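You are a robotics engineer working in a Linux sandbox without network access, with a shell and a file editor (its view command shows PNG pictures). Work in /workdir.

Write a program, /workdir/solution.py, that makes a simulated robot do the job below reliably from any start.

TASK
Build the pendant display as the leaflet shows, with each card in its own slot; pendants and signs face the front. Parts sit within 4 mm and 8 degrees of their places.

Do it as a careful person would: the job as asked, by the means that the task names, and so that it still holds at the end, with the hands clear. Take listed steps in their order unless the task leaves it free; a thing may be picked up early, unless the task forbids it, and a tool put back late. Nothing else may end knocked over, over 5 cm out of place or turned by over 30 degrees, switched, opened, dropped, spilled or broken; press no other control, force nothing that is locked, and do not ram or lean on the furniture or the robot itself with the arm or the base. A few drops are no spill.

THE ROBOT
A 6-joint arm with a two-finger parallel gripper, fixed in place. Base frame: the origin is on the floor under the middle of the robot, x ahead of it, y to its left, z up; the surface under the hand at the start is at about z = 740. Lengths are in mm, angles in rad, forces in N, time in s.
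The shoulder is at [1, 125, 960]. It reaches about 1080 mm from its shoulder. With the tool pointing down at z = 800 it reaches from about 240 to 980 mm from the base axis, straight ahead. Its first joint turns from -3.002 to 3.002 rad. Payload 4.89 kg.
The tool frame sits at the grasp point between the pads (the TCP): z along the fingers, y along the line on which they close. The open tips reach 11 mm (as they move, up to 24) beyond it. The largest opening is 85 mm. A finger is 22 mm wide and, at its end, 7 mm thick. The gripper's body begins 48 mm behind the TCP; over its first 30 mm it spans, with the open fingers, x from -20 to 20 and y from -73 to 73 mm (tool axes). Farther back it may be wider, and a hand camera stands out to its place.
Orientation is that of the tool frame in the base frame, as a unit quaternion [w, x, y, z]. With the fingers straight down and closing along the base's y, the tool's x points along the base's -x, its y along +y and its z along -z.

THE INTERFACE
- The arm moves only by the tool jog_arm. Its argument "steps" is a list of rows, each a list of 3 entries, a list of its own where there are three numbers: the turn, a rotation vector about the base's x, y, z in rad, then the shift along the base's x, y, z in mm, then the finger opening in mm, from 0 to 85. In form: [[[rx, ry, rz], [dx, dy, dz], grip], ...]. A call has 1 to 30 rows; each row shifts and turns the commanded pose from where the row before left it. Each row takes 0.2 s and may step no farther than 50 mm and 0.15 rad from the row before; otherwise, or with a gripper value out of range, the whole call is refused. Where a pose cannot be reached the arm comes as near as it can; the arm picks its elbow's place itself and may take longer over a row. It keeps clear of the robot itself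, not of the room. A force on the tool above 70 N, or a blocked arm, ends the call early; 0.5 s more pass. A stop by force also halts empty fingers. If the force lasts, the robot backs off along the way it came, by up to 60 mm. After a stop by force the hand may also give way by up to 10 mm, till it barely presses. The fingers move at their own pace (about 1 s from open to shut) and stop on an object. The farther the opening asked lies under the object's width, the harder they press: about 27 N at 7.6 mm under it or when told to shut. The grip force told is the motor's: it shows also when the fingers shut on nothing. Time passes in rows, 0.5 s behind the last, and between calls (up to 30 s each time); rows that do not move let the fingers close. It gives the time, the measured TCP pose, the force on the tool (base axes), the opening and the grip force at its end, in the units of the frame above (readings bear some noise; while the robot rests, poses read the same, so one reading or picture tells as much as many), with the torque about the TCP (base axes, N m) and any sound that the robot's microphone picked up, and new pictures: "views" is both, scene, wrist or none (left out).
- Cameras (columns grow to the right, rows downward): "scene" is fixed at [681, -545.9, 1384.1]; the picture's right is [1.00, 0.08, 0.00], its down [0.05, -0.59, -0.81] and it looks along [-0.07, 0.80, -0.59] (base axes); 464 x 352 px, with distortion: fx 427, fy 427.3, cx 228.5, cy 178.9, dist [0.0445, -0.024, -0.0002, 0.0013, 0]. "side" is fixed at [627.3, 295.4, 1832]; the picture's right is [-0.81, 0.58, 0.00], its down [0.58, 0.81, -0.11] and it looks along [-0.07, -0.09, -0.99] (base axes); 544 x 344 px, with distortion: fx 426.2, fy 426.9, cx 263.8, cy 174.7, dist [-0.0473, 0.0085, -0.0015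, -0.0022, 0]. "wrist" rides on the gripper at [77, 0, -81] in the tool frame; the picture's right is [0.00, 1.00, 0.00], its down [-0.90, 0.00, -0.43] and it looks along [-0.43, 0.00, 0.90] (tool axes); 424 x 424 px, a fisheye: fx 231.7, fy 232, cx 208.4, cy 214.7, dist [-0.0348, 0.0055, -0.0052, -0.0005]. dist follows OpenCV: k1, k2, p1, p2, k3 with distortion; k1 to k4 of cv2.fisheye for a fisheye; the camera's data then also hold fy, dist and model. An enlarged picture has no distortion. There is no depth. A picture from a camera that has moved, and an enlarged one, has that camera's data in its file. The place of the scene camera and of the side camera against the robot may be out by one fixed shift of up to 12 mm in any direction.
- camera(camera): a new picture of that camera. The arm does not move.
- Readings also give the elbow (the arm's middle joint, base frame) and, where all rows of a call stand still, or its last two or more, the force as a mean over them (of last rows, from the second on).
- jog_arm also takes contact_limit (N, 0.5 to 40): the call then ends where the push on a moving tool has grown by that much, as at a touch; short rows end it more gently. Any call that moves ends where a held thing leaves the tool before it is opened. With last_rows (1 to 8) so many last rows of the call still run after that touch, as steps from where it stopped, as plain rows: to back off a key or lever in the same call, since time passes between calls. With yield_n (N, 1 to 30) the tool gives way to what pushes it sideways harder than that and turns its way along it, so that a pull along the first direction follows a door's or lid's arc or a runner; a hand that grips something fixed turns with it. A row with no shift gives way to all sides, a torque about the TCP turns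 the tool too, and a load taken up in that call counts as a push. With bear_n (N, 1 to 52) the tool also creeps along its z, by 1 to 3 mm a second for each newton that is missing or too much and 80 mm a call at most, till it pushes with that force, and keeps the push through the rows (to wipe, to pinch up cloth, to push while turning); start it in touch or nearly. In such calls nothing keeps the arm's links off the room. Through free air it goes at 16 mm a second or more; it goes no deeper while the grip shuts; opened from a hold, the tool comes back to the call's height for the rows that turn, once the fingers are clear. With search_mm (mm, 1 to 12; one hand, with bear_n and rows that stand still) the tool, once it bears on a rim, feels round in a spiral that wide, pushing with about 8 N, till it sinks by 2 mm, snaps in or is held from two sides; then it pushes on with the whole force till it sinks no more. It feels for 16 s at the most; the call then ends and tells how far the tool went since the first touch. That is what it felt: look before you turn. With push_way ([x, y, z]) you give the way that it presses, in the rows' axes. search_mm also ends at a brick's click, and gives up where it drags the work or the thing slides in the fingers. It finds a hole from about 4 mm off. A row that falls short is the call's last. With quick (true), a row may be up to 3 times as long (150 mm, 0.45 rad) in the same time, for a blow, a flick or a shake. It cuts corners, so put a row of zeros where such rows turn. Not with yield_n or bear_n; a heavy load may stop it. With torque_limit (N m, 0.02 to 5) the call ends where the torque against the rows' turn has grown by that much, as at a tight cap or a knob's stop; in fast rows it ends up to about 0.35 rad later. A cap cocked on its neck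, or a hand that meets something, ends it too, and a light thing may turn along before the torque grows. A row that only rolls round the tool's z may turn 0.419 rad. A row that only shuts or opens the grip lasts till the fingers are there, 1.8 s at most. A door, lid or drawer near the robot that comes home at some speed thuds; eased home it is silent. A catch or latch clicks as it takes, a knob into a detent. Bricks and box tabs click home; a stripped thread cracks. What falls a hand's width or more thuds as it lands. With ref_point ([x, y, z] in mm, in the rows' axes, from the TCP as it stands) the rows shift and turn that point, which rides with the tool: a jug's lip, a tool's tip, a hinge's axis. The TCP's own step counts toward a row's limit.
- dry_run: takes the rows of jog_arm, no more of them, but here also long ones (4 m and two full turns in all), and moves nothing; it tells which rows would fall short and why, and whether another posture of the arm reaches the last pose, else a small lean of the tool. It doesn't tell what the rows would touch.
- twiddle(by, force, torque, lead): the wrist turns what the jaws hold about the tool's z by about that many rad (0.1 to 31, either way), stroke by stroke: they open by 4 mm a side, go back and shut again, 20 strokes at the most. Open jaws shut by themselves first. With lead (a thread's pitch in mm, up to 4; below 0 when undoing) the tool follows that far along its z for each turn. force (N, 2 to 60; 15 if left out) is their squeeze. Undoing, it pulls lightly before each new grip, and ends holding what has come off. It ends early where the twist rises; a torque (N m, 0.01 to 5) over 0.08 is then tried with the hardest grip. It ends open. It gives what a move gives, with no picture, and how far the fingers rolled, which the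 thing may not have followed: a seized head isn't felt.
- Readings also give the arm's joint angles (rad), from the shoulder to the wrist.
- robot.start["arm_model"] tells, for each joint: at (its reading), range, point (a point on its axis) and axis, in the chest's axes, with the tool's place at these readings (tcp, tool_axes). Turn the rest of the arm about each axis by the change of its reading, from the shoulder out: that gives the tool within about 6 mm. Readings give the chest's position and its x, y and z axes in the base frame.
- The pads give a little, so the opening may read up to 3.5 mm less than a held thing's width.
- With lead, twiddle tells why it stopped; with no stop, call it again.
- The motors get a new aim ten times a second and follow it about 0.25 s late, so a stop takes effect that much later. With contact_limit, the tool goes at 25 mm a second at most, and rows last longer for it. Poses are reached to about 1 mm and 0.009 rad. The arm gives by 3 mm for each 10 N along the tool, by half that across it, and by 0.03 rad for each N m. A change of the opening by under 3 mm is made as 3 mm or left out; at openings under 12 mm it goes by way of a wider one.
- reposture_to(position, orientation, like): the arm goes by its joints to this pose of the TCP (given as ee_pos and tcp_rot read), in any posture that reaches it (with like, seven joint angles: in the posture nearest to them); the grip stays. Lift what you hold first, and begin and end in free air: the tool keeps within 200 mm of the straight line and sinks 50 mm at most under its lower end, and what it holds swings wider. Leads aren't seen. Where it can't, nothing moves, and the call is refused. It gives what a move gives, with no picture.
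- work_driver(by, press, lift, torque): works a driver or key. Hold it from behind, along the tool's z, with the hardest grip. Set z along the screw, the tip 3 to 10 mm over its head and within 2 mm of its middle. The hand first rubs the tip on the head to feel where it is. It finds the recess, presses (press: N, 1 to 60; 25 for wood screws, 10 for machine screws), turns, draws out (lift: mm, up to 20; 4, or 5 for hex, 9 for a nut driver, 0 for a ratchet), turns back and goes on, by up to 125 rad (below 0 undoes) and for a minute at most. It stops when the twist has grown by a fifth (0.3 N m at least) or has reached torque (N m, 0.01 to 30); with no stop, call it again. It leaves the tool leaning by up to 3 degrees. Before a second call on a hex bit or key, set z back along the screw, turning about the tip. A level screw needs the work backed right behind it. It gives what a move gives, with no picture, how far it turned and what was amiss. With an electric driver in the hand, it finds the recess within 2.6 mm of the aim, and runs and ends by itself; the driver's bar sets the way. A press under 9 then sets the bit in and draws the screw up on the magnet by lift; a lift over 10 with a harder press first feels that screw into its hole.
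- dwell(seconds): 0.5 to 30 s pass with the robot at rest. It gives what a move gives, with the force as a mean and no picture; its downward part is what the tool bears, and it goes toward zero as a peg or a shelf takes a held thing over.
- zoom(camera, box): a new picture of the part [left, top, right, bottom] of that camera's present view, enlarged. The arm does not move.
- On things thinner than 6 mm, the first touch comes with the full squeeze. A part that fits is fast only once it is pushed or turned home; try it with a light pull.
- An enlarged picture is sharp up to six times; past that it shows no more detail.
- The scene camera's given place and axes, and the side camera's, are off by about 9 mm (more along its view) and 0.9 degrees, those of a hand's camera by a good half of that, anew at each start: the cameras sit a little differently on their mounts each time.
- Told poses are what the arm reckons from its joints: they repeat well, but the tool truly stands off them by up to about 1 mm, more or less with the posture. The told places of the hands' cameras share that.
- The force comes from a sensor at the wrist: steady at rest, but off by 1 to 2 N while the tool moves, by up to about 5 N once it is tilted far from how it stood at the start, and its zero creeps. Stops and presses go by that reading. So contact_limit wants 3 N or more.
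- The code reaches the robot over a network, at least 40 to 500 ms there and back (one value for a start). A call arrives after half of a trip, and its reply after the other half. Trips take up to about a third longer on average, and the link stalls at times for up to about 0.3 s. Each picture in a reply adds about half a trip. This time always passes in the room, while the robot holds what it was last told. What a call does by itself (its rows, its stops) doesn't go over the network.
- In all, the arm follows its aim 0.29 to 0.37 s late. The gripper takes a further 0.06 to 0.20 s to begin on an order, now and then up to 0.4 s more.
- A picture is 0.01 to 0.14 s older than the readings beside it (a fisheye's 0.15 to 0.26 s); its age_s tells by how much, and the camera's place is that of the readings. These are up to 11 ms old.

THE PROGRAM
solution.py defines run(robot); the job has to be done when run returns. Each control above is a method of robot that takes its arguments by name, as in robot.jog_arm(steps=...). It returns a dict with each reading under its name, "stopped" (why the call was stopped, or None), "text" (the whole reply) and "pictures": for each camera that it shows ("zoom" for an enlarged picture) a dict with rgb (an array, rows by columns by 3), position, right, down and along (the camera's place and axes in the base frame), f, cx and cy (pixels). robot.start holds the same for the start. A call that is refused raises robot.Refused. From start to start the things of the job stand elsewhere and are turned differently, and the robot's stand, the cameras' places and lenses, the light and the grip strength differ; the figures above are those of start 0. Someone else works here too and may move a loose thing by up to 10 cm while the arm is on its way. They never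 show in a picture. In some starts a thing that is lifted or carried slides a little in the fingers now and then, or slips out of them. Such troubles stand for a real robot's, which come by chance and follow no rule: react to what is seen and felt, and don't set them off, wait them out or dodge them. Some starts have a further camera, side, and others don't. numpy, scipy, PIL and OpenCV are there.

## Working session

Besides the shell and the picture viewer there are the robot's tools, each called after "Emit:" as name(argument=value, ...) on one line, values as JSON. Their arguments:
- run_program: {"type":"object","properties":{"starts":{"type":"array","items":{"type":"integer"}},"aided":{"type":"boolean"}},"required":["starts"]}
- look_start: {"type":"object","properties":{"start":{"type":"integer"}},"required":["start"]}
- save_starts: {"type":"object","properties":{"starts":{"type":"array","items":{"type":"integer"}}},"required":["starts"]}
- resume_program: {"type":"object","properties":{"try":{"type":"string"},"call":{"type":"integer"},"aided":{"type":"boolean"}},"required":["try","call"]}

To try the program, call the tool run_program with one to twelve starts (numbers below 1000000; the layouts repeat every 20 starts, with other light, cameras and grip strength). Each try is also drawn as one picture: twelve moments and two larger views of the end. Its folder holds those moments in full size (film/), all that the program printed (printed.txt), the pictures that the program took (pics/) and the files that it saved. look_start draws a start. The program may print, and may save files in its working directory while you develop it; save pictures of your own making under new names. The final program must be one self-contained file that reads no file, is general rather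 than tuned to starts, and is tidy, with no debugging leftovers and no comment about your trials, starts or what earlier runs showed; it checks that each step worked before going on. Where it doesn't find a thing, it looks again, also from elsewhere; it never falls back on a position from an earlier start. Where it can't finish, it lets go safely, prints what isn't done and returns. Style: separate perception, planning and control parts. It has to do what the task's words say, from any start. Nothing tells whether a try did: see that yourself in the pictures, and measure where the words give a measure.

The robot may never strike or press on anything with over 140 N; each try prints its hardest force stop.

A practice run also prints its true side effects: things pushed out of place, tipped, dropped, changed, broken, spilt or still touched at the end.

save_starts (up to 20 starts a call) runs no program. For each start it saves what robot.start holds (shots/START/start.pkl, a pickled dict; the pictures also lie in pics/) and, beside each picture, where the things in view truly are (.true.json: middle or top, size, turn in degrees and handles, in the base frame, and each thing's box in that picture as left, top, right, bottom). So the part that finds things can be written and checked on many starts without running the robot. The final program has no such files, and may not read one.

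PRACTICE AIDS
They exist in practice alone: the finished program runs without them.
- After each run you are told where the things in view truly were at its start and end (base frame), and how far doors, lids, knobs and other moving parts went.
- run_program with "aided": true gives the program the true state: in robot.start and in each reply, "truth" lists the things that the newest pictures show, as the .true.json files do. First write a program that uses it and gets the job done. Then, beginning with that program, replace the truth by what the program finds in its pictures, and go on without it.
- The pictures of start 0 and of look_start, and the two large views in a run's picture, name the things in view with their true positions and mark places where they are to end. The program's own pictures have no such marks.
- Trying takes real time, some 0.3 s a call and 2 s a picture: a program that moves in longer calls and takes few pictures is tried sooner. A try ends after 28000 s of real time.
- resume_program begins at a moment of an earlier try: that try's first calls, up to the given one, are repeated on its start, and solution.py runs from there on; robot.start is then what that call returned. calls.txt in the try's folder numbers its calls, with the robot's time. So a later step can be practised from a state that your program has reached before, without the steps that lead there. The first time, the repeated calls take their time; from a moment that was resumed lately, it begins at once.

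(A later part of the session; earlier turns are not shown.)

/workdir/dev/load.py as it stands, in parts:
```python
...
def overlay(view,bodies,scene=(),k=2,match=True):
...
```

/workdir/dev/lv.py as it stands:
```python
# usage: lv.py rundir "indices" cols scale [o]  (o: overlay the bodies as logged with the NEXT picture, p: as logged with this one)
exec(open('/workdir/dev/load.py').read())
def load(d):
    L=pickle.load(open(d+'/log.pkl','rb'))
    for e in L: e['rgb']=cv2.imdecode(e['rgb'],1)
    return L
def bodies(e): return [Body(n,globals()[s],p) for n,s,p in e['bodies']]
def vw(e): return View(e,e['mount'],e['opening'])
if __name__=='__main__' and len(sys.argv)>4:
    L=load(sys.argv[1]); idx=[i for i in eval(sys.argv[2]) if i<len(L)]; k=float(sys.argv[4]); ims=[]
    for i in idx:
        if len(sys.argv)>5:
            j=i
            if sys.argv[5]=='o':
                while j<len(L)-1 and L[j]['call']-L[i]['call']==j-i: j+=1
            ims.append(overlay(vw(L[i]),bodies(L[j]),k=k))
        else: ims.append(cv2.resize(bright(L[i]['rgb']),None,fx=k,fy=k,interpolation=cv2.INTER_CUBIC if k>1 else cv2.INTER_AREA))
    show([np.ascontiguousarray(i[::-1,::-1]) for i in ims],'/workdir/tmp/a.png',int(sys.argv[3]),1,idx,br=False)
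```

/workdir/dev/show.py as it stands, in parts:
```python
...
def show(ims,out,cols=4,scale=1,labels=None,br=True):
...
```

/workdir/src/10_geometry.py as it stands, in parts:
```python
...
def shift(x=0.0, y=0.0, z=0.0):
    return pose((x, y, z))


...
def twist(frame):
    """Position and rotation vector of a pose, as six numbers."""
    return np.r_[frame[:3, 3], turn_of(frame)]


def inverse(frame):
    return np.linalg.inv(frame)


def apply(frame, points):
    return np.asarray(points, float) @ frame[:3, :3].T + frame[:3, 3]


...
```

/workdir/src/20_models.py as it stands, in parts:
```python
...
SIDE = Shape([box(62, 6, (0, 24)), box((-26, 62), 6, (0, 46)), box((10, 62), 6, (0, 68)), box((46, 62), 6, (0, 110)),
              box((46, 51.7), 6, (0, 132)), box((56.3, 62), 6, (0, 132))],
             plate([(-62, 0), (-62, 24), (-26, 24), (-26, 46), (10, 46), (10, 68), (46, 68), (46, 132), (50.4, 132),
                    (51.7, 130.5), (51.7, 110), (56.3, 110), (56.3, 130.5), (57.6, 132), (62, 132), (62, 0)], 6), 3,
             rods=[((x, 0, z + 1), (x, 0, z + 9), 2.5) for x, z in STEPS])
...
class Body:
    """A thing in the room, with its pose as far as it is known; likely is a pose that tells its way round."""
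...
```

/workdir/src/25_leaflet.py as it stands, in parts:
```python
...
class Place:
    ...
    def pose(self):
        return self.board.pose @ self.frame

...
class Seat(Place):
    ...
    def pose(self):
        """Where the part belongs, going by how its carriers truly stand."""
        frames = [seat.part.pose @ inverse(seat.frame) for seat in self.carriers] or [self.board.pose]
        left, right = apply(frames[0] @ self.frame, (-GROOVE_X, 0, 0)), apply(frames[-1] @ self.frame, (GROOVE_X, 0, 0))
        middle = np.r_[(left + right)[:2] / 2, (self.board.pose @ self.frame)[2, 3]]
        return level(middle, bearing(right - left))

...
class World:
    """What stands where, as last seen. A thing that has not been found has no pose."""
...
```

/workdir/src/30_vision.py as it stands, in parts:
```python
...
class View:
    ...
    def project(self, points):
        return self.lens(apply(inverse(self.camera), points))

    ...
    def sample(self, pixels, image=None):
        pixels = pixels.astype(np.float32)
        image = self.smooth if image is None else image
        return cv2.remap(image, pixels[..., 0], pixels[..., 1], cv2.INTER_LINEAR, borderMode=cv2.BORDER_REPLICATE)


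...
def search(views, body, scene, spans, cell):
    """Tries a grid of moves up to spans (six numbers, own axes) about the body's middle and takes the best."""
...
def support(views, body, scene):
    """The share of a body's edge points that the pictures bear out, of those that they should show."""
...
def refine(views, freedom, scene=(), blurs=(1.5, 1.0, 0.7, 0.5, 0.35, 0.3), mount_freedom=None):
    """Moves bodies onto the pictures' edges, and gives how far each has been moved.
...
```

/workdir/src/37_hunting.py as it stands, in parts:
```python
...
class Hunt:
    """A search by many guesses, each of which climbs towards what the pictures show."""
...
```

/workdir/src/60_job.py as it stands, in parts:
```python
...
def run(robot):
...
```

View /workdir/tmp/a.png

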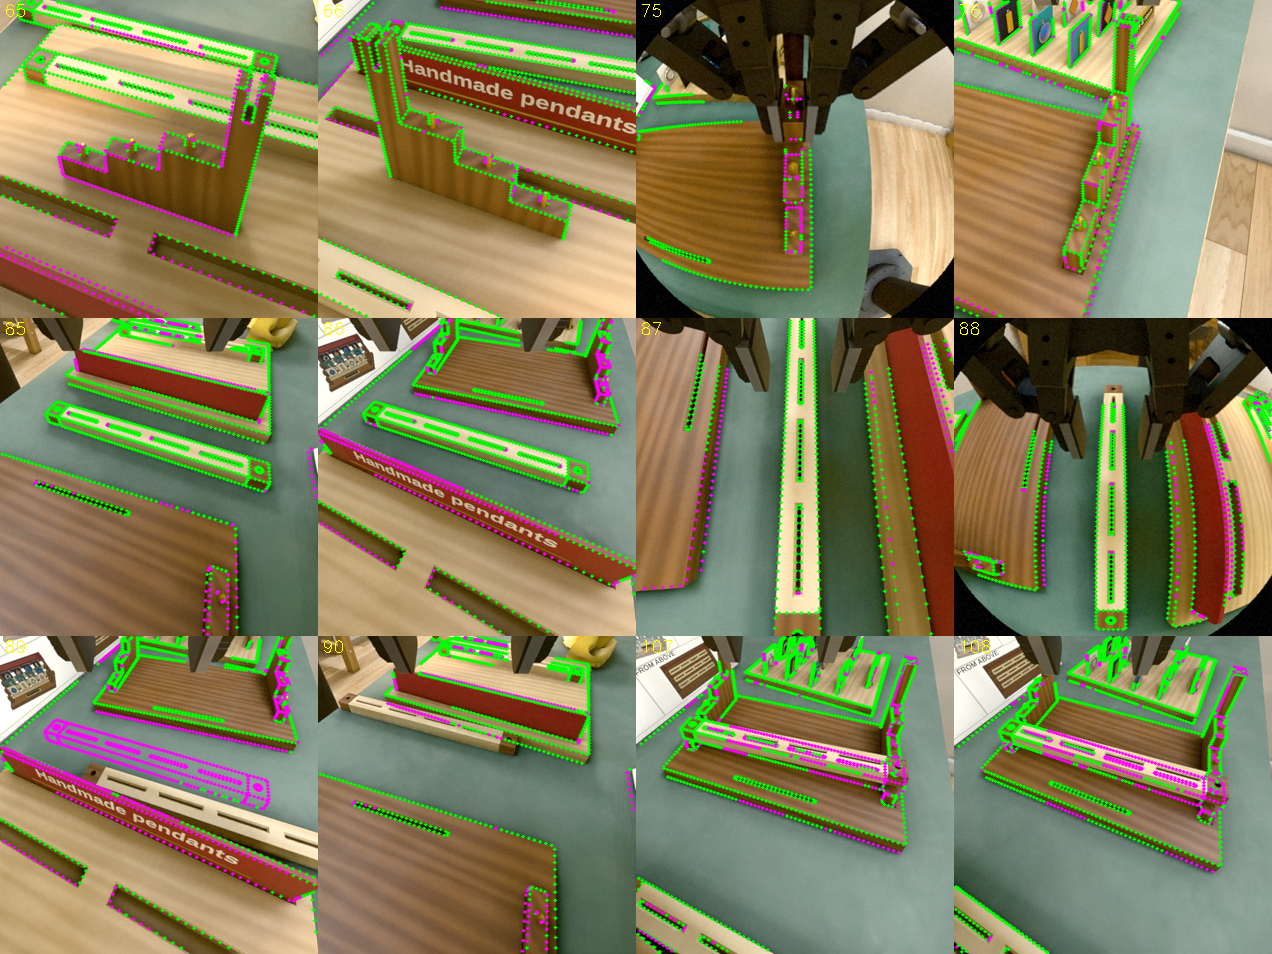

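```bash
cd /workdir && cat > tmp/t42.py <<'E'
exec(open('/workdir/dev/lv.py').read().split("if __name__")[0])
def note(*a): pass
L=load('runs/014_start0'); ims=[]
for i in (76,86):
    v=vw(L[i]); B=bodies(L[i]); base=B[0]; w=World(); w.base.pose=base.pose
    S=[Body('side',SIDE,s.pose) for s in w.seats[:2]]
    print(support([v],base,S),[support([v],s,[base]) for s in S])
    ims.append(np.ascontiguousarray(overlay(v,[base]+S,k=1.6)[::-1,::-1]))
    for s in S+[base]:
        p=s.pose; search([v],s,[b for b in S+[base] if b is not s],np.array([6,6,0,0,0,0.03]),1.0); refine([v],{s:(1,1,0.3,.002,.002,.01)},S+[base]); print(s.name,twist(inverse(p)@s.pose),support([v],s,S+[base]))
show(ims,'/workdir/tmp/a.png',2,1,[76,86],br=False)
E
python3 tmp/t42.py
```

```text
0.5728969 [0.0, np.float32(0.38286465)]
side [-0.  0.  0.  0.  0.  0.] 0.0
side [ 3.189  1.064  0.143  0.007  0.002 -0.012] 0.67132145
base [ 1.015  0.302 -0.38  -0.003 -0.001 -0.013] 0.5570506
0.6302892 [np.float32(0.67923516), np.float32(0.42501882)]
side [-1.295  0.353 -0.033  0.     0.    -0.005] 0.75670993
side [ 8.43  -2.435  0.096 -0.002  0.003  0.021] 0.82337385
base [ 0.097 -0.81  -0.102 -0.001 -0.002 -0.009] 0.71774995
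```

View /workdir/tmp/a.png

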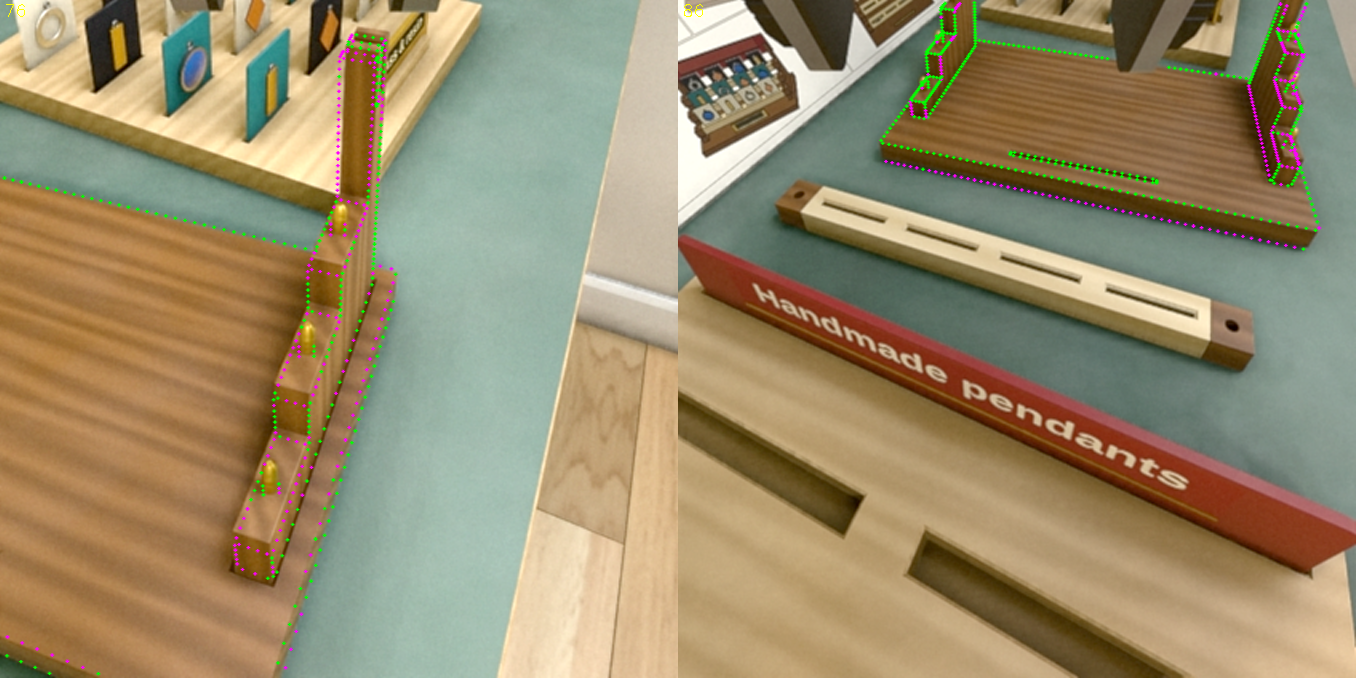

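```bash
cd /workdir && sed -n '/^\[168|63\]/,/^\[261|96/p' runs/014_start15/notes.txt | grep -v "STOP"| sed 's/  */ /g' | cut -c1-130 | head -44; python3 dev/lv.py runs/014_start15 "[64,66,68,69,70,78,80,82,85,86,87,88]" 4 0.75 
```

```text
[168|63] base 0.87 [ 0.207 -0.22 -0.423 0. -0. -0. ]
[168|63] rival 0.41
[168|63] SEATED middle rail 0.93 [-0.529 -0.083 0.086 0.005 0.001 0.003]
[168|63] MOVE top rail rail 19.6 Place [ 0. 26. 18. 0. 0. 0.] 3.0 [-122. -27.193 9. 0. 2.221 2.221]
[171|64] pick rail [ 0.331 -0.055 -0.415 -0. -0.001 -0. ]
[173|65] pick rail [ 0.41 -0.055 0.029 -0. -0.001 -0. ]
[175|65] grip 18.1 [ 0. -0.5 0.8]
[178|66] tray 0.73 [-0.321 -0.974 0.594 -0. 0. 0.001]
[178|66] held 0.82 [-1.259 -0.028 1.507 0.003 0.015 -0.005]
[178|66] miss 5.31 [ 1.362 -85.572 97.102 -0.001 -0.007 0.017]
[181|67] tray 0.8 [ 0.291 0.444 -0.033 0. -0. 0.002]
[181|67] held 0.8 [-1.056 -0.068 1.595 0.01 0.028 0.001]
[181|67] miss 3.38 [-1.573 3.473 -1.93 -0.006 0.003 0.02 ]
[183|68] tray 0.79 [ 0.156 0.215 -0.076 -0. -0. 0.002]
[183|68] held 0.82 [-1.021 -0.034 1.377 0.005 0.022 -0.001]
[183|68] miss 0.37 [-0.299 -0.38 0.594 0.006 -0.002 -0.003]
[185|68] down (0, 0) True [ 0.049 2.521 -3.265 0.005 0.001 -0.001] -4.1 [-0.3 2.4 -0.8]
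[194|70] examine rail [(0.36), (0.43)] [-6.493 13.856 14.227 1.655 -0.023 -0.005]
[202|74] base 0.79 [ 0.671 -0.945 -0.601 -0. -0. -0. ]
[202|74] tray 0.93 [-0.481 0.572 -0.943 0. 0. -0.002]
[202|74] hunt [((2.08), [377.0, 410.0, 770.0]), ((2.04), [377.0, 410.0, 770.0]), ((2.04), [378.0, 410.0, 769.0])]
[207|76] examine rail [(0.82), (0.43)] [ 0.242 -0.418 -0.195 -0.041 -0.001 -0.002]
[207|76] orient 0.094 0.02 [-0. 1. 0.]
[207|76] orient 0.094 -0.02 [ 0. -1. 0.]
[207|76] orient 0.044 -0.02 [ 0. 1. -0.]
[207|76] orient 0.044 0.02 [-0. -1. -0.]
[207|76] MOVE top rail rail 16.4 Place [ 0. 0. 18. 0. 0. 0.] 3.0 [-0. 27.193 9. -0. 2.221 -2.221]
[210|77] pick rail [-0.141 -0.01 -0.013 0. 0. -0. ]
[213|79] pick rail [-0.232 -0.034 0.218 0. -0.001 -0. ]
[215|79] grip 18.1 [-0.6 -0.9 1.3]
[219|81] tray 0.9 [ 0.505 -0.009 0.008 -0. -0. -0.002]
[219|81] held 0.83 [ 0.749 -0.345 -0.905 -0.003 -0.019 0. ]
[219|81] miss 2.24 [-1.334 19.09 20.314 0.003 -0.002 0.021]
[222|83] tray 0.86 [ 0.37 -0.14 0.389 -0. 0. -0.001]
[222|83] held 0.84 [ 0.459 -0.177 2.28 -0.002 0.017 0.001]
[222|83] miss 4.69 [-0.492 -4.021 -0.263 -0.002 -0.001 -0.028]
[225|85] tray 0.84 [-0.819 -0.387 -0.529 0. -0. 0.003]
[225|85] held 0.77 [ 0.817 -0.074 1.4 -0.002 0.001 -0. ]
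[225|85] miss 1.47 [ 0.042 1.787 -0.089 -0.001 -0.002 0.008]
[227|85] down (0, 0) True [ 0.31 -1.895 -3.712 -0.004 0.001 0.003] -4.0 [ 0.1 -1.4 2.1]
[236|87] examine rail [(0.41), (0.55)] [ 4.184 4.574 5.017 1.679 -0.004 -0. ]
[236|87] orient 0.196 0.021 [ 0. -1. 0.1]
[236|87] orient 0.196 -0.019 [-0. 1. 0.1]
[236|87] orient 0.287 -0.021 [-0. -1. -0.1]
```

View /workdir/tmp/a.png

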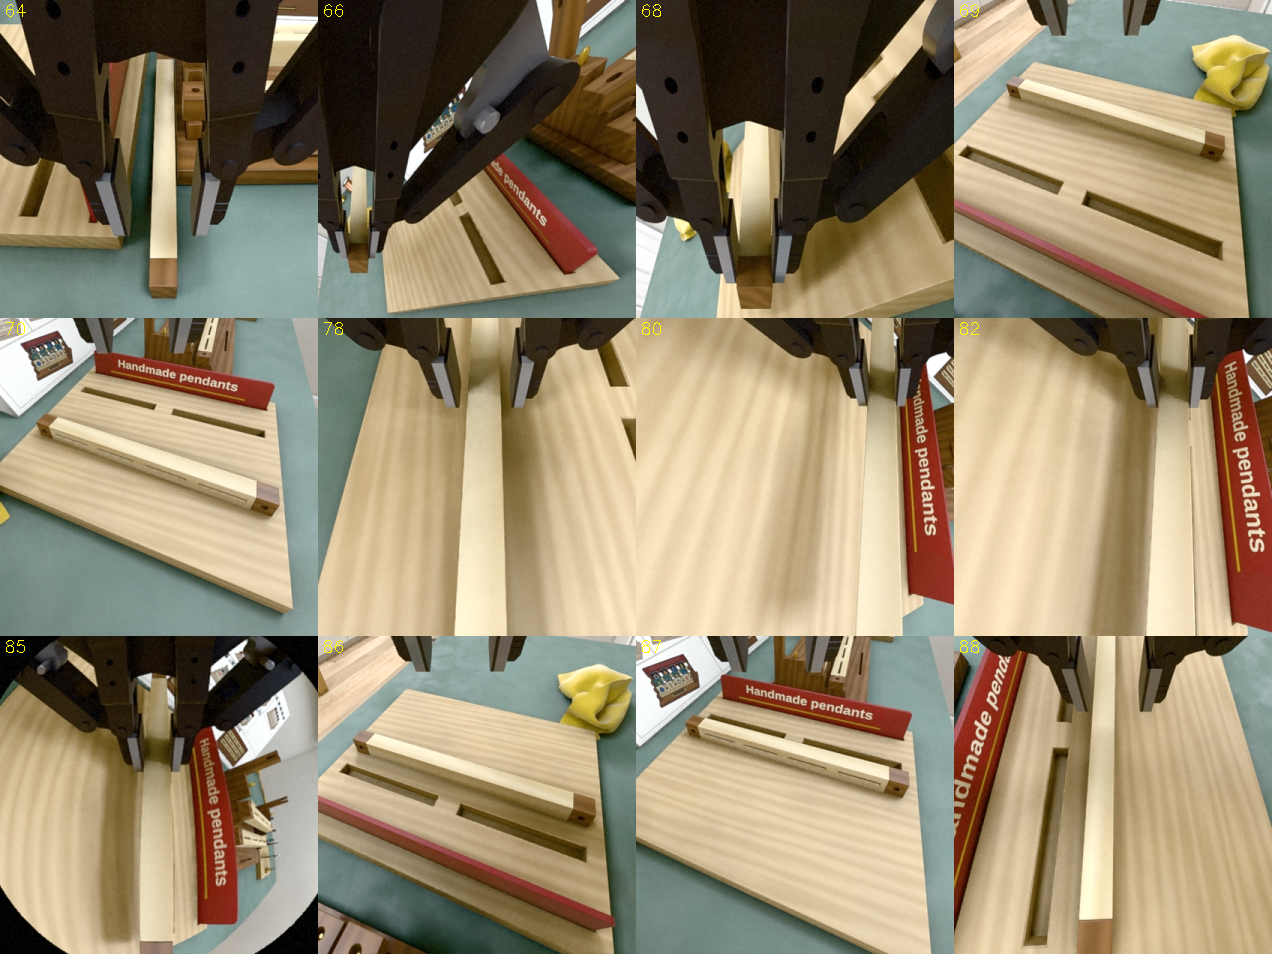

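```bash
cd /workdir && python3 dev/lv.py runs/014_start17 "[140,141,142,143,151,153,154,155]" 4 0.75; cp tmp/a.png tmp/a1.png;  python3 dev/lv.py runs/014_start17 "[142,155]" 2 1.5 o
```

```text
(no output)
```

View /workdir/tmp/a1.png

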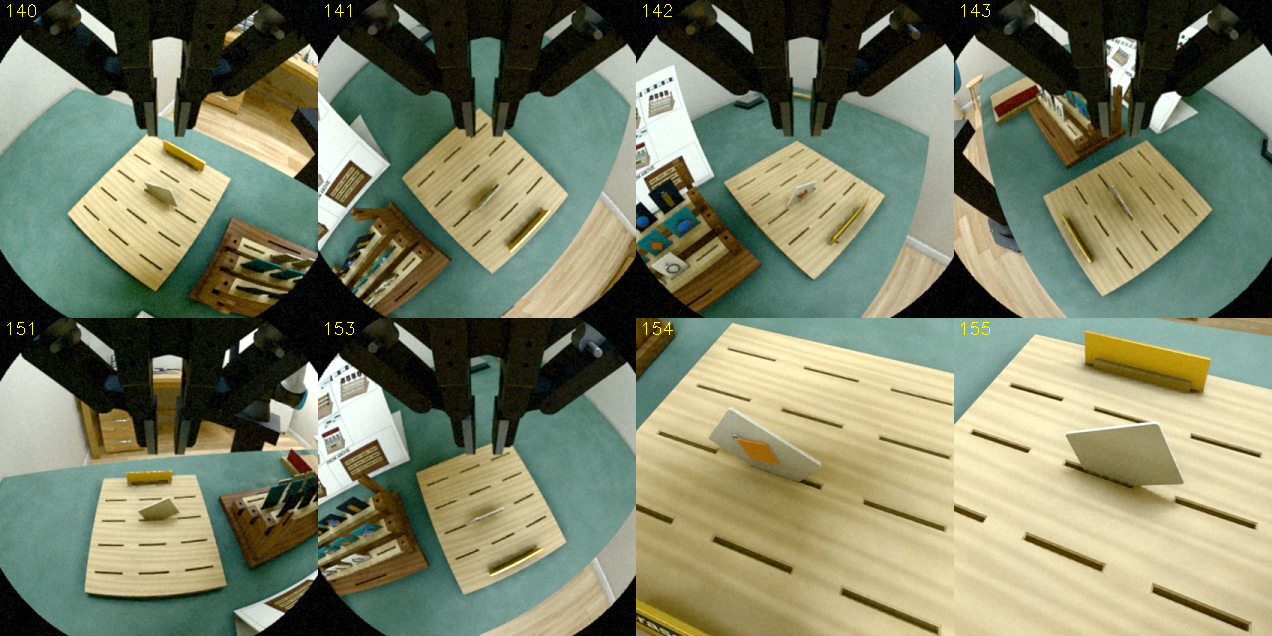

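```bash
cd /workdir && cat > tmp/t43.py <<'E'
exec(open('/workdir/dev/lv.py').read().split("if __name__")[0])
def note(*a): print('  ',*a)
for d in ('runs/014_start17','runs/014_start0','runs/013_start10'):
    L=load(d); n=0
    for i in range(len(L)-1):
        a,b=L[i],L[i+1]
        if a.get('model')!='fisheye' and b.get('model')=='fisheye' and np.allclose(a['position'],b['position'],atol=0.5) and n<4:
            va,vb=vw(a),vw(b); n+=1
            px=np.stack(np.meshgrid(np.linspace(40,va.size[0]-40,12),np.linspace(40,va.size[1]-40,12)),-1)
            P=apply(va.camera,np.dstack([(px-va.centre)/va.focal,np.ones(px.shape[:2])])*200)
            print(d,i,va.size,np.median((va.sample(px)/vb.sample(vb.project(P))).reshape(-1,3),0))
L=load('runs/014_start17')
B=bodies(L[139]); card=[b for b in B if b.name=='white diamond card'][0]
scene=bodies(L[143]); tab=scene[0].pose[2,3]
V=[vw(L[i]) for i in (154,155,156,157)]
for v in V: v.table_colour=vw(L[153]).table_colour
card.pose=shift(z=15)@card.pose
t=time.time(); g=Hunt(V,card,scene,tab,40).run(); print(time.time()-t, twist(g[0].pose))
show([np.ascontiguousarray(overlay(v,[g[0]],scene,k=1)[::-1,::-1]) for v in V],'/workdir/tmp/a.png',4,0.75,[0,1,2,3],br=False)
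E
python3 tmp/t43.py
```

```text
runs/014_start17 5 [424 424] [1.503 1.431 1.524]
runs/014_start17 14 [424 424] [1.403 1.444 1.845]
runs/014_start17 16 [424 424] [1.632 1.62  1.982]
runs/014_start17 18 [424 424] [1.511 1.57  1.975]
runs/014_start0 5 [424 424] [1.478 1.492 1.734]
runs/014_start0 14 [424 424] [1.368 1.462 1.963]
runs/014_start0 23 [424 424] [1.332 1.372 1.705]
runs/014_start0 52 [424 424] [1.272 1.281 1.803]
runs/013_start10 5 [424 424] [1.499 1.455 1.762]
runs/013_start10 13 [424 424] [1.449 1.385 1.587]
runs/013_start10 26 [424 424] [1.43  1.512 1.748]
runs/013_start10 28 [424 424] [1.328 1.294 1.466]
   hunt [(np.float64(0.96), [635.0, -94.0, 770.0]), (np.float64(0.95), [654.0, -109.0, 773.0]), (np.float64(0.95), [657.0, -111.0, 774.0])]
11.907397508621216 [614.57  -71.325 772.023  -0.002   1.795  -1.269]
```

```bash
cd /workdir && grep -n "left the tool" runs/*/notes.txt | cut -c1-120; ls runs/014_start17; sed -n '408,414p' runs/014_start17/calls.txt | cut -c1-220; grep -B3 "left the tool" runs/014_start17/notes.txt | cut -c1-110
```

```text
runs/007_start1/notes.txt:45:[67|29] STOP stopped in row 8: the held thing left the tool; the commanded pose is now the 
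runs/007_start1/notes.txt:61:<run_path>.Trouble: the arm was stopped on its way (stopped in row 8: the held thing left t
runs/010_start6/notes.txt:252:[305|125] STOP stopped in row 5: the held thing left the tool; the comman [ 0.2 -0.2 -0.6]
runs/010_start6/notes.txt:253:[305|125] TROUBLE header the arm was stopped on its way (stopped in row 5: the held thing 
runs/011_start12/notes.txt:48:[81|34] STOP stopped in row 11: the held thing left the tool; the comma [-0.5  0.6 -0.3]
runs/011_start7/notes.txt:269:[346|128] STOP stopped in row 13: the held thing left the tool; the comma [-1.  -0.6 -1.3]
runs/014_start0/notes.txt:41:[89|32] STOP stopped in row 5: the held thing left the tool; the comman [ 0.8 -0.4 -0.1]
runs/014_start17/notes.txt:261:[311|108] STOP stopped in row 9: the held thing left the tool; the comman [-0.8 -0.3 -0.1
runs/014_start17/notes.txt:364:[413|139] STOP stopped in row 5: the held thing left the tool; the comman [0.1 0.  0. ]
calls.txt
film
film.png
log.pkl
notes.txt
pics
printed.txt
solution.py
408 1044.1 s jog_arm
409 1044.2 s zoom
410 1045.5 s jog_arm
411 1047.5 s jog_arm
412 1050.9 s jog_arm
413 1052.6 s jog_arm
414 1054.2 s jog_arm
[308|108] card 0.85
[308|108] pick teal round card [ 0.135 -0.119  0.077 -0.    -0.    -0.   ]
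[310|108] grip 1.9 [-1.  -0.2  0.2]
[311|108] STOP stopped in row 9: the held thing left the tool; the comman [-0.8 -0.3 -0.1]
--
[409|139] card 0.85
[409|139] pick white diamond card [ 1.271 -0.041  0.205  0.     0.     0.001]
[411|139] grip 1.9 [0.3 0.7 0.2]
[413|139] STOP stopped in row 5: the held thing left the tool; the comman [0.1 0.  0. ]
```

```bash
cd /workdir && cat > tmp/t44.py <<'E'
exec(open('/workdir/dev/lv.py').read().split("if __name__")[0])
for d,ii in (('runs/014_start17',(5,14,16)),('runs/013_start10',(5,26))):
    L=load(d)
    for i in ii:
        va,vb=vw(L[i]),vw(L[i+1])
        px=np.stack(np.meshgrid(np.linspace(4,420,100),np.linspace(4,420,100)),-1)
        P=apply(va.camera,np.dstack([(px-va.centre)/va.focal,np.ones(px.shape[:2])])*200)
        a,b=va.sample(px).reshape(-1,3),vb.sample(vb.project(P)).reshape(-1,3)
        q=(2,15,50,85,98)
        print(i,[list(zip(np.percentile(b[:,c],q).round().astype(int).tolist(),np.percentile(a[:,c],q).round().astype(int).tolist())) for c in range(3)])
E
python3 tmp/t44.py
```

```text
5 [[(5, 11), (27, 42), (45, 70), (67, 92), (148, 192)], [(7, 12), (26, 37), (52, 76), (70, 101), (157, 204)], [(1, 3), (8, 16), (42, 64), (64, 93), (152, 197)]]
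14 [[(1, 2), (3, 6), (28, 39), (58, 76), (101, 133)], [(1, 2), (3, 5), (16, 25), (55, 78), (94, 125)], [(0, 0), (1, 1), (3, 5), (39, 62), (65, 93)]]
16 [[(1, 2), (3, 7), (25, 42), (62, 88), (128, 180)], [(1, 2), (3, 7), (19, 31), (51, 78), (137, 192)], [(0, 0), (1, 2), (4, 8), (38, 64), (132, 185)]]
5 [[(6, 13), (29, 45), (52, 77), (72, 97), (122, 167)], [(9, 14), (31, 45), (46, 66), (69, 99), (120, 156)], [(1, 3), (8, 17), (23, 40), (58, 86), (111, 146)]]
26 [[(1, 5), (6, 12), (29, 41), (84, 114), (116, 156)], [(1, 3), (4, 8), (16, 23), (67, 93), (97, 133)], [(0, 0), (1, 1), (3, 5), (36, 60), (62, 91)]]
```

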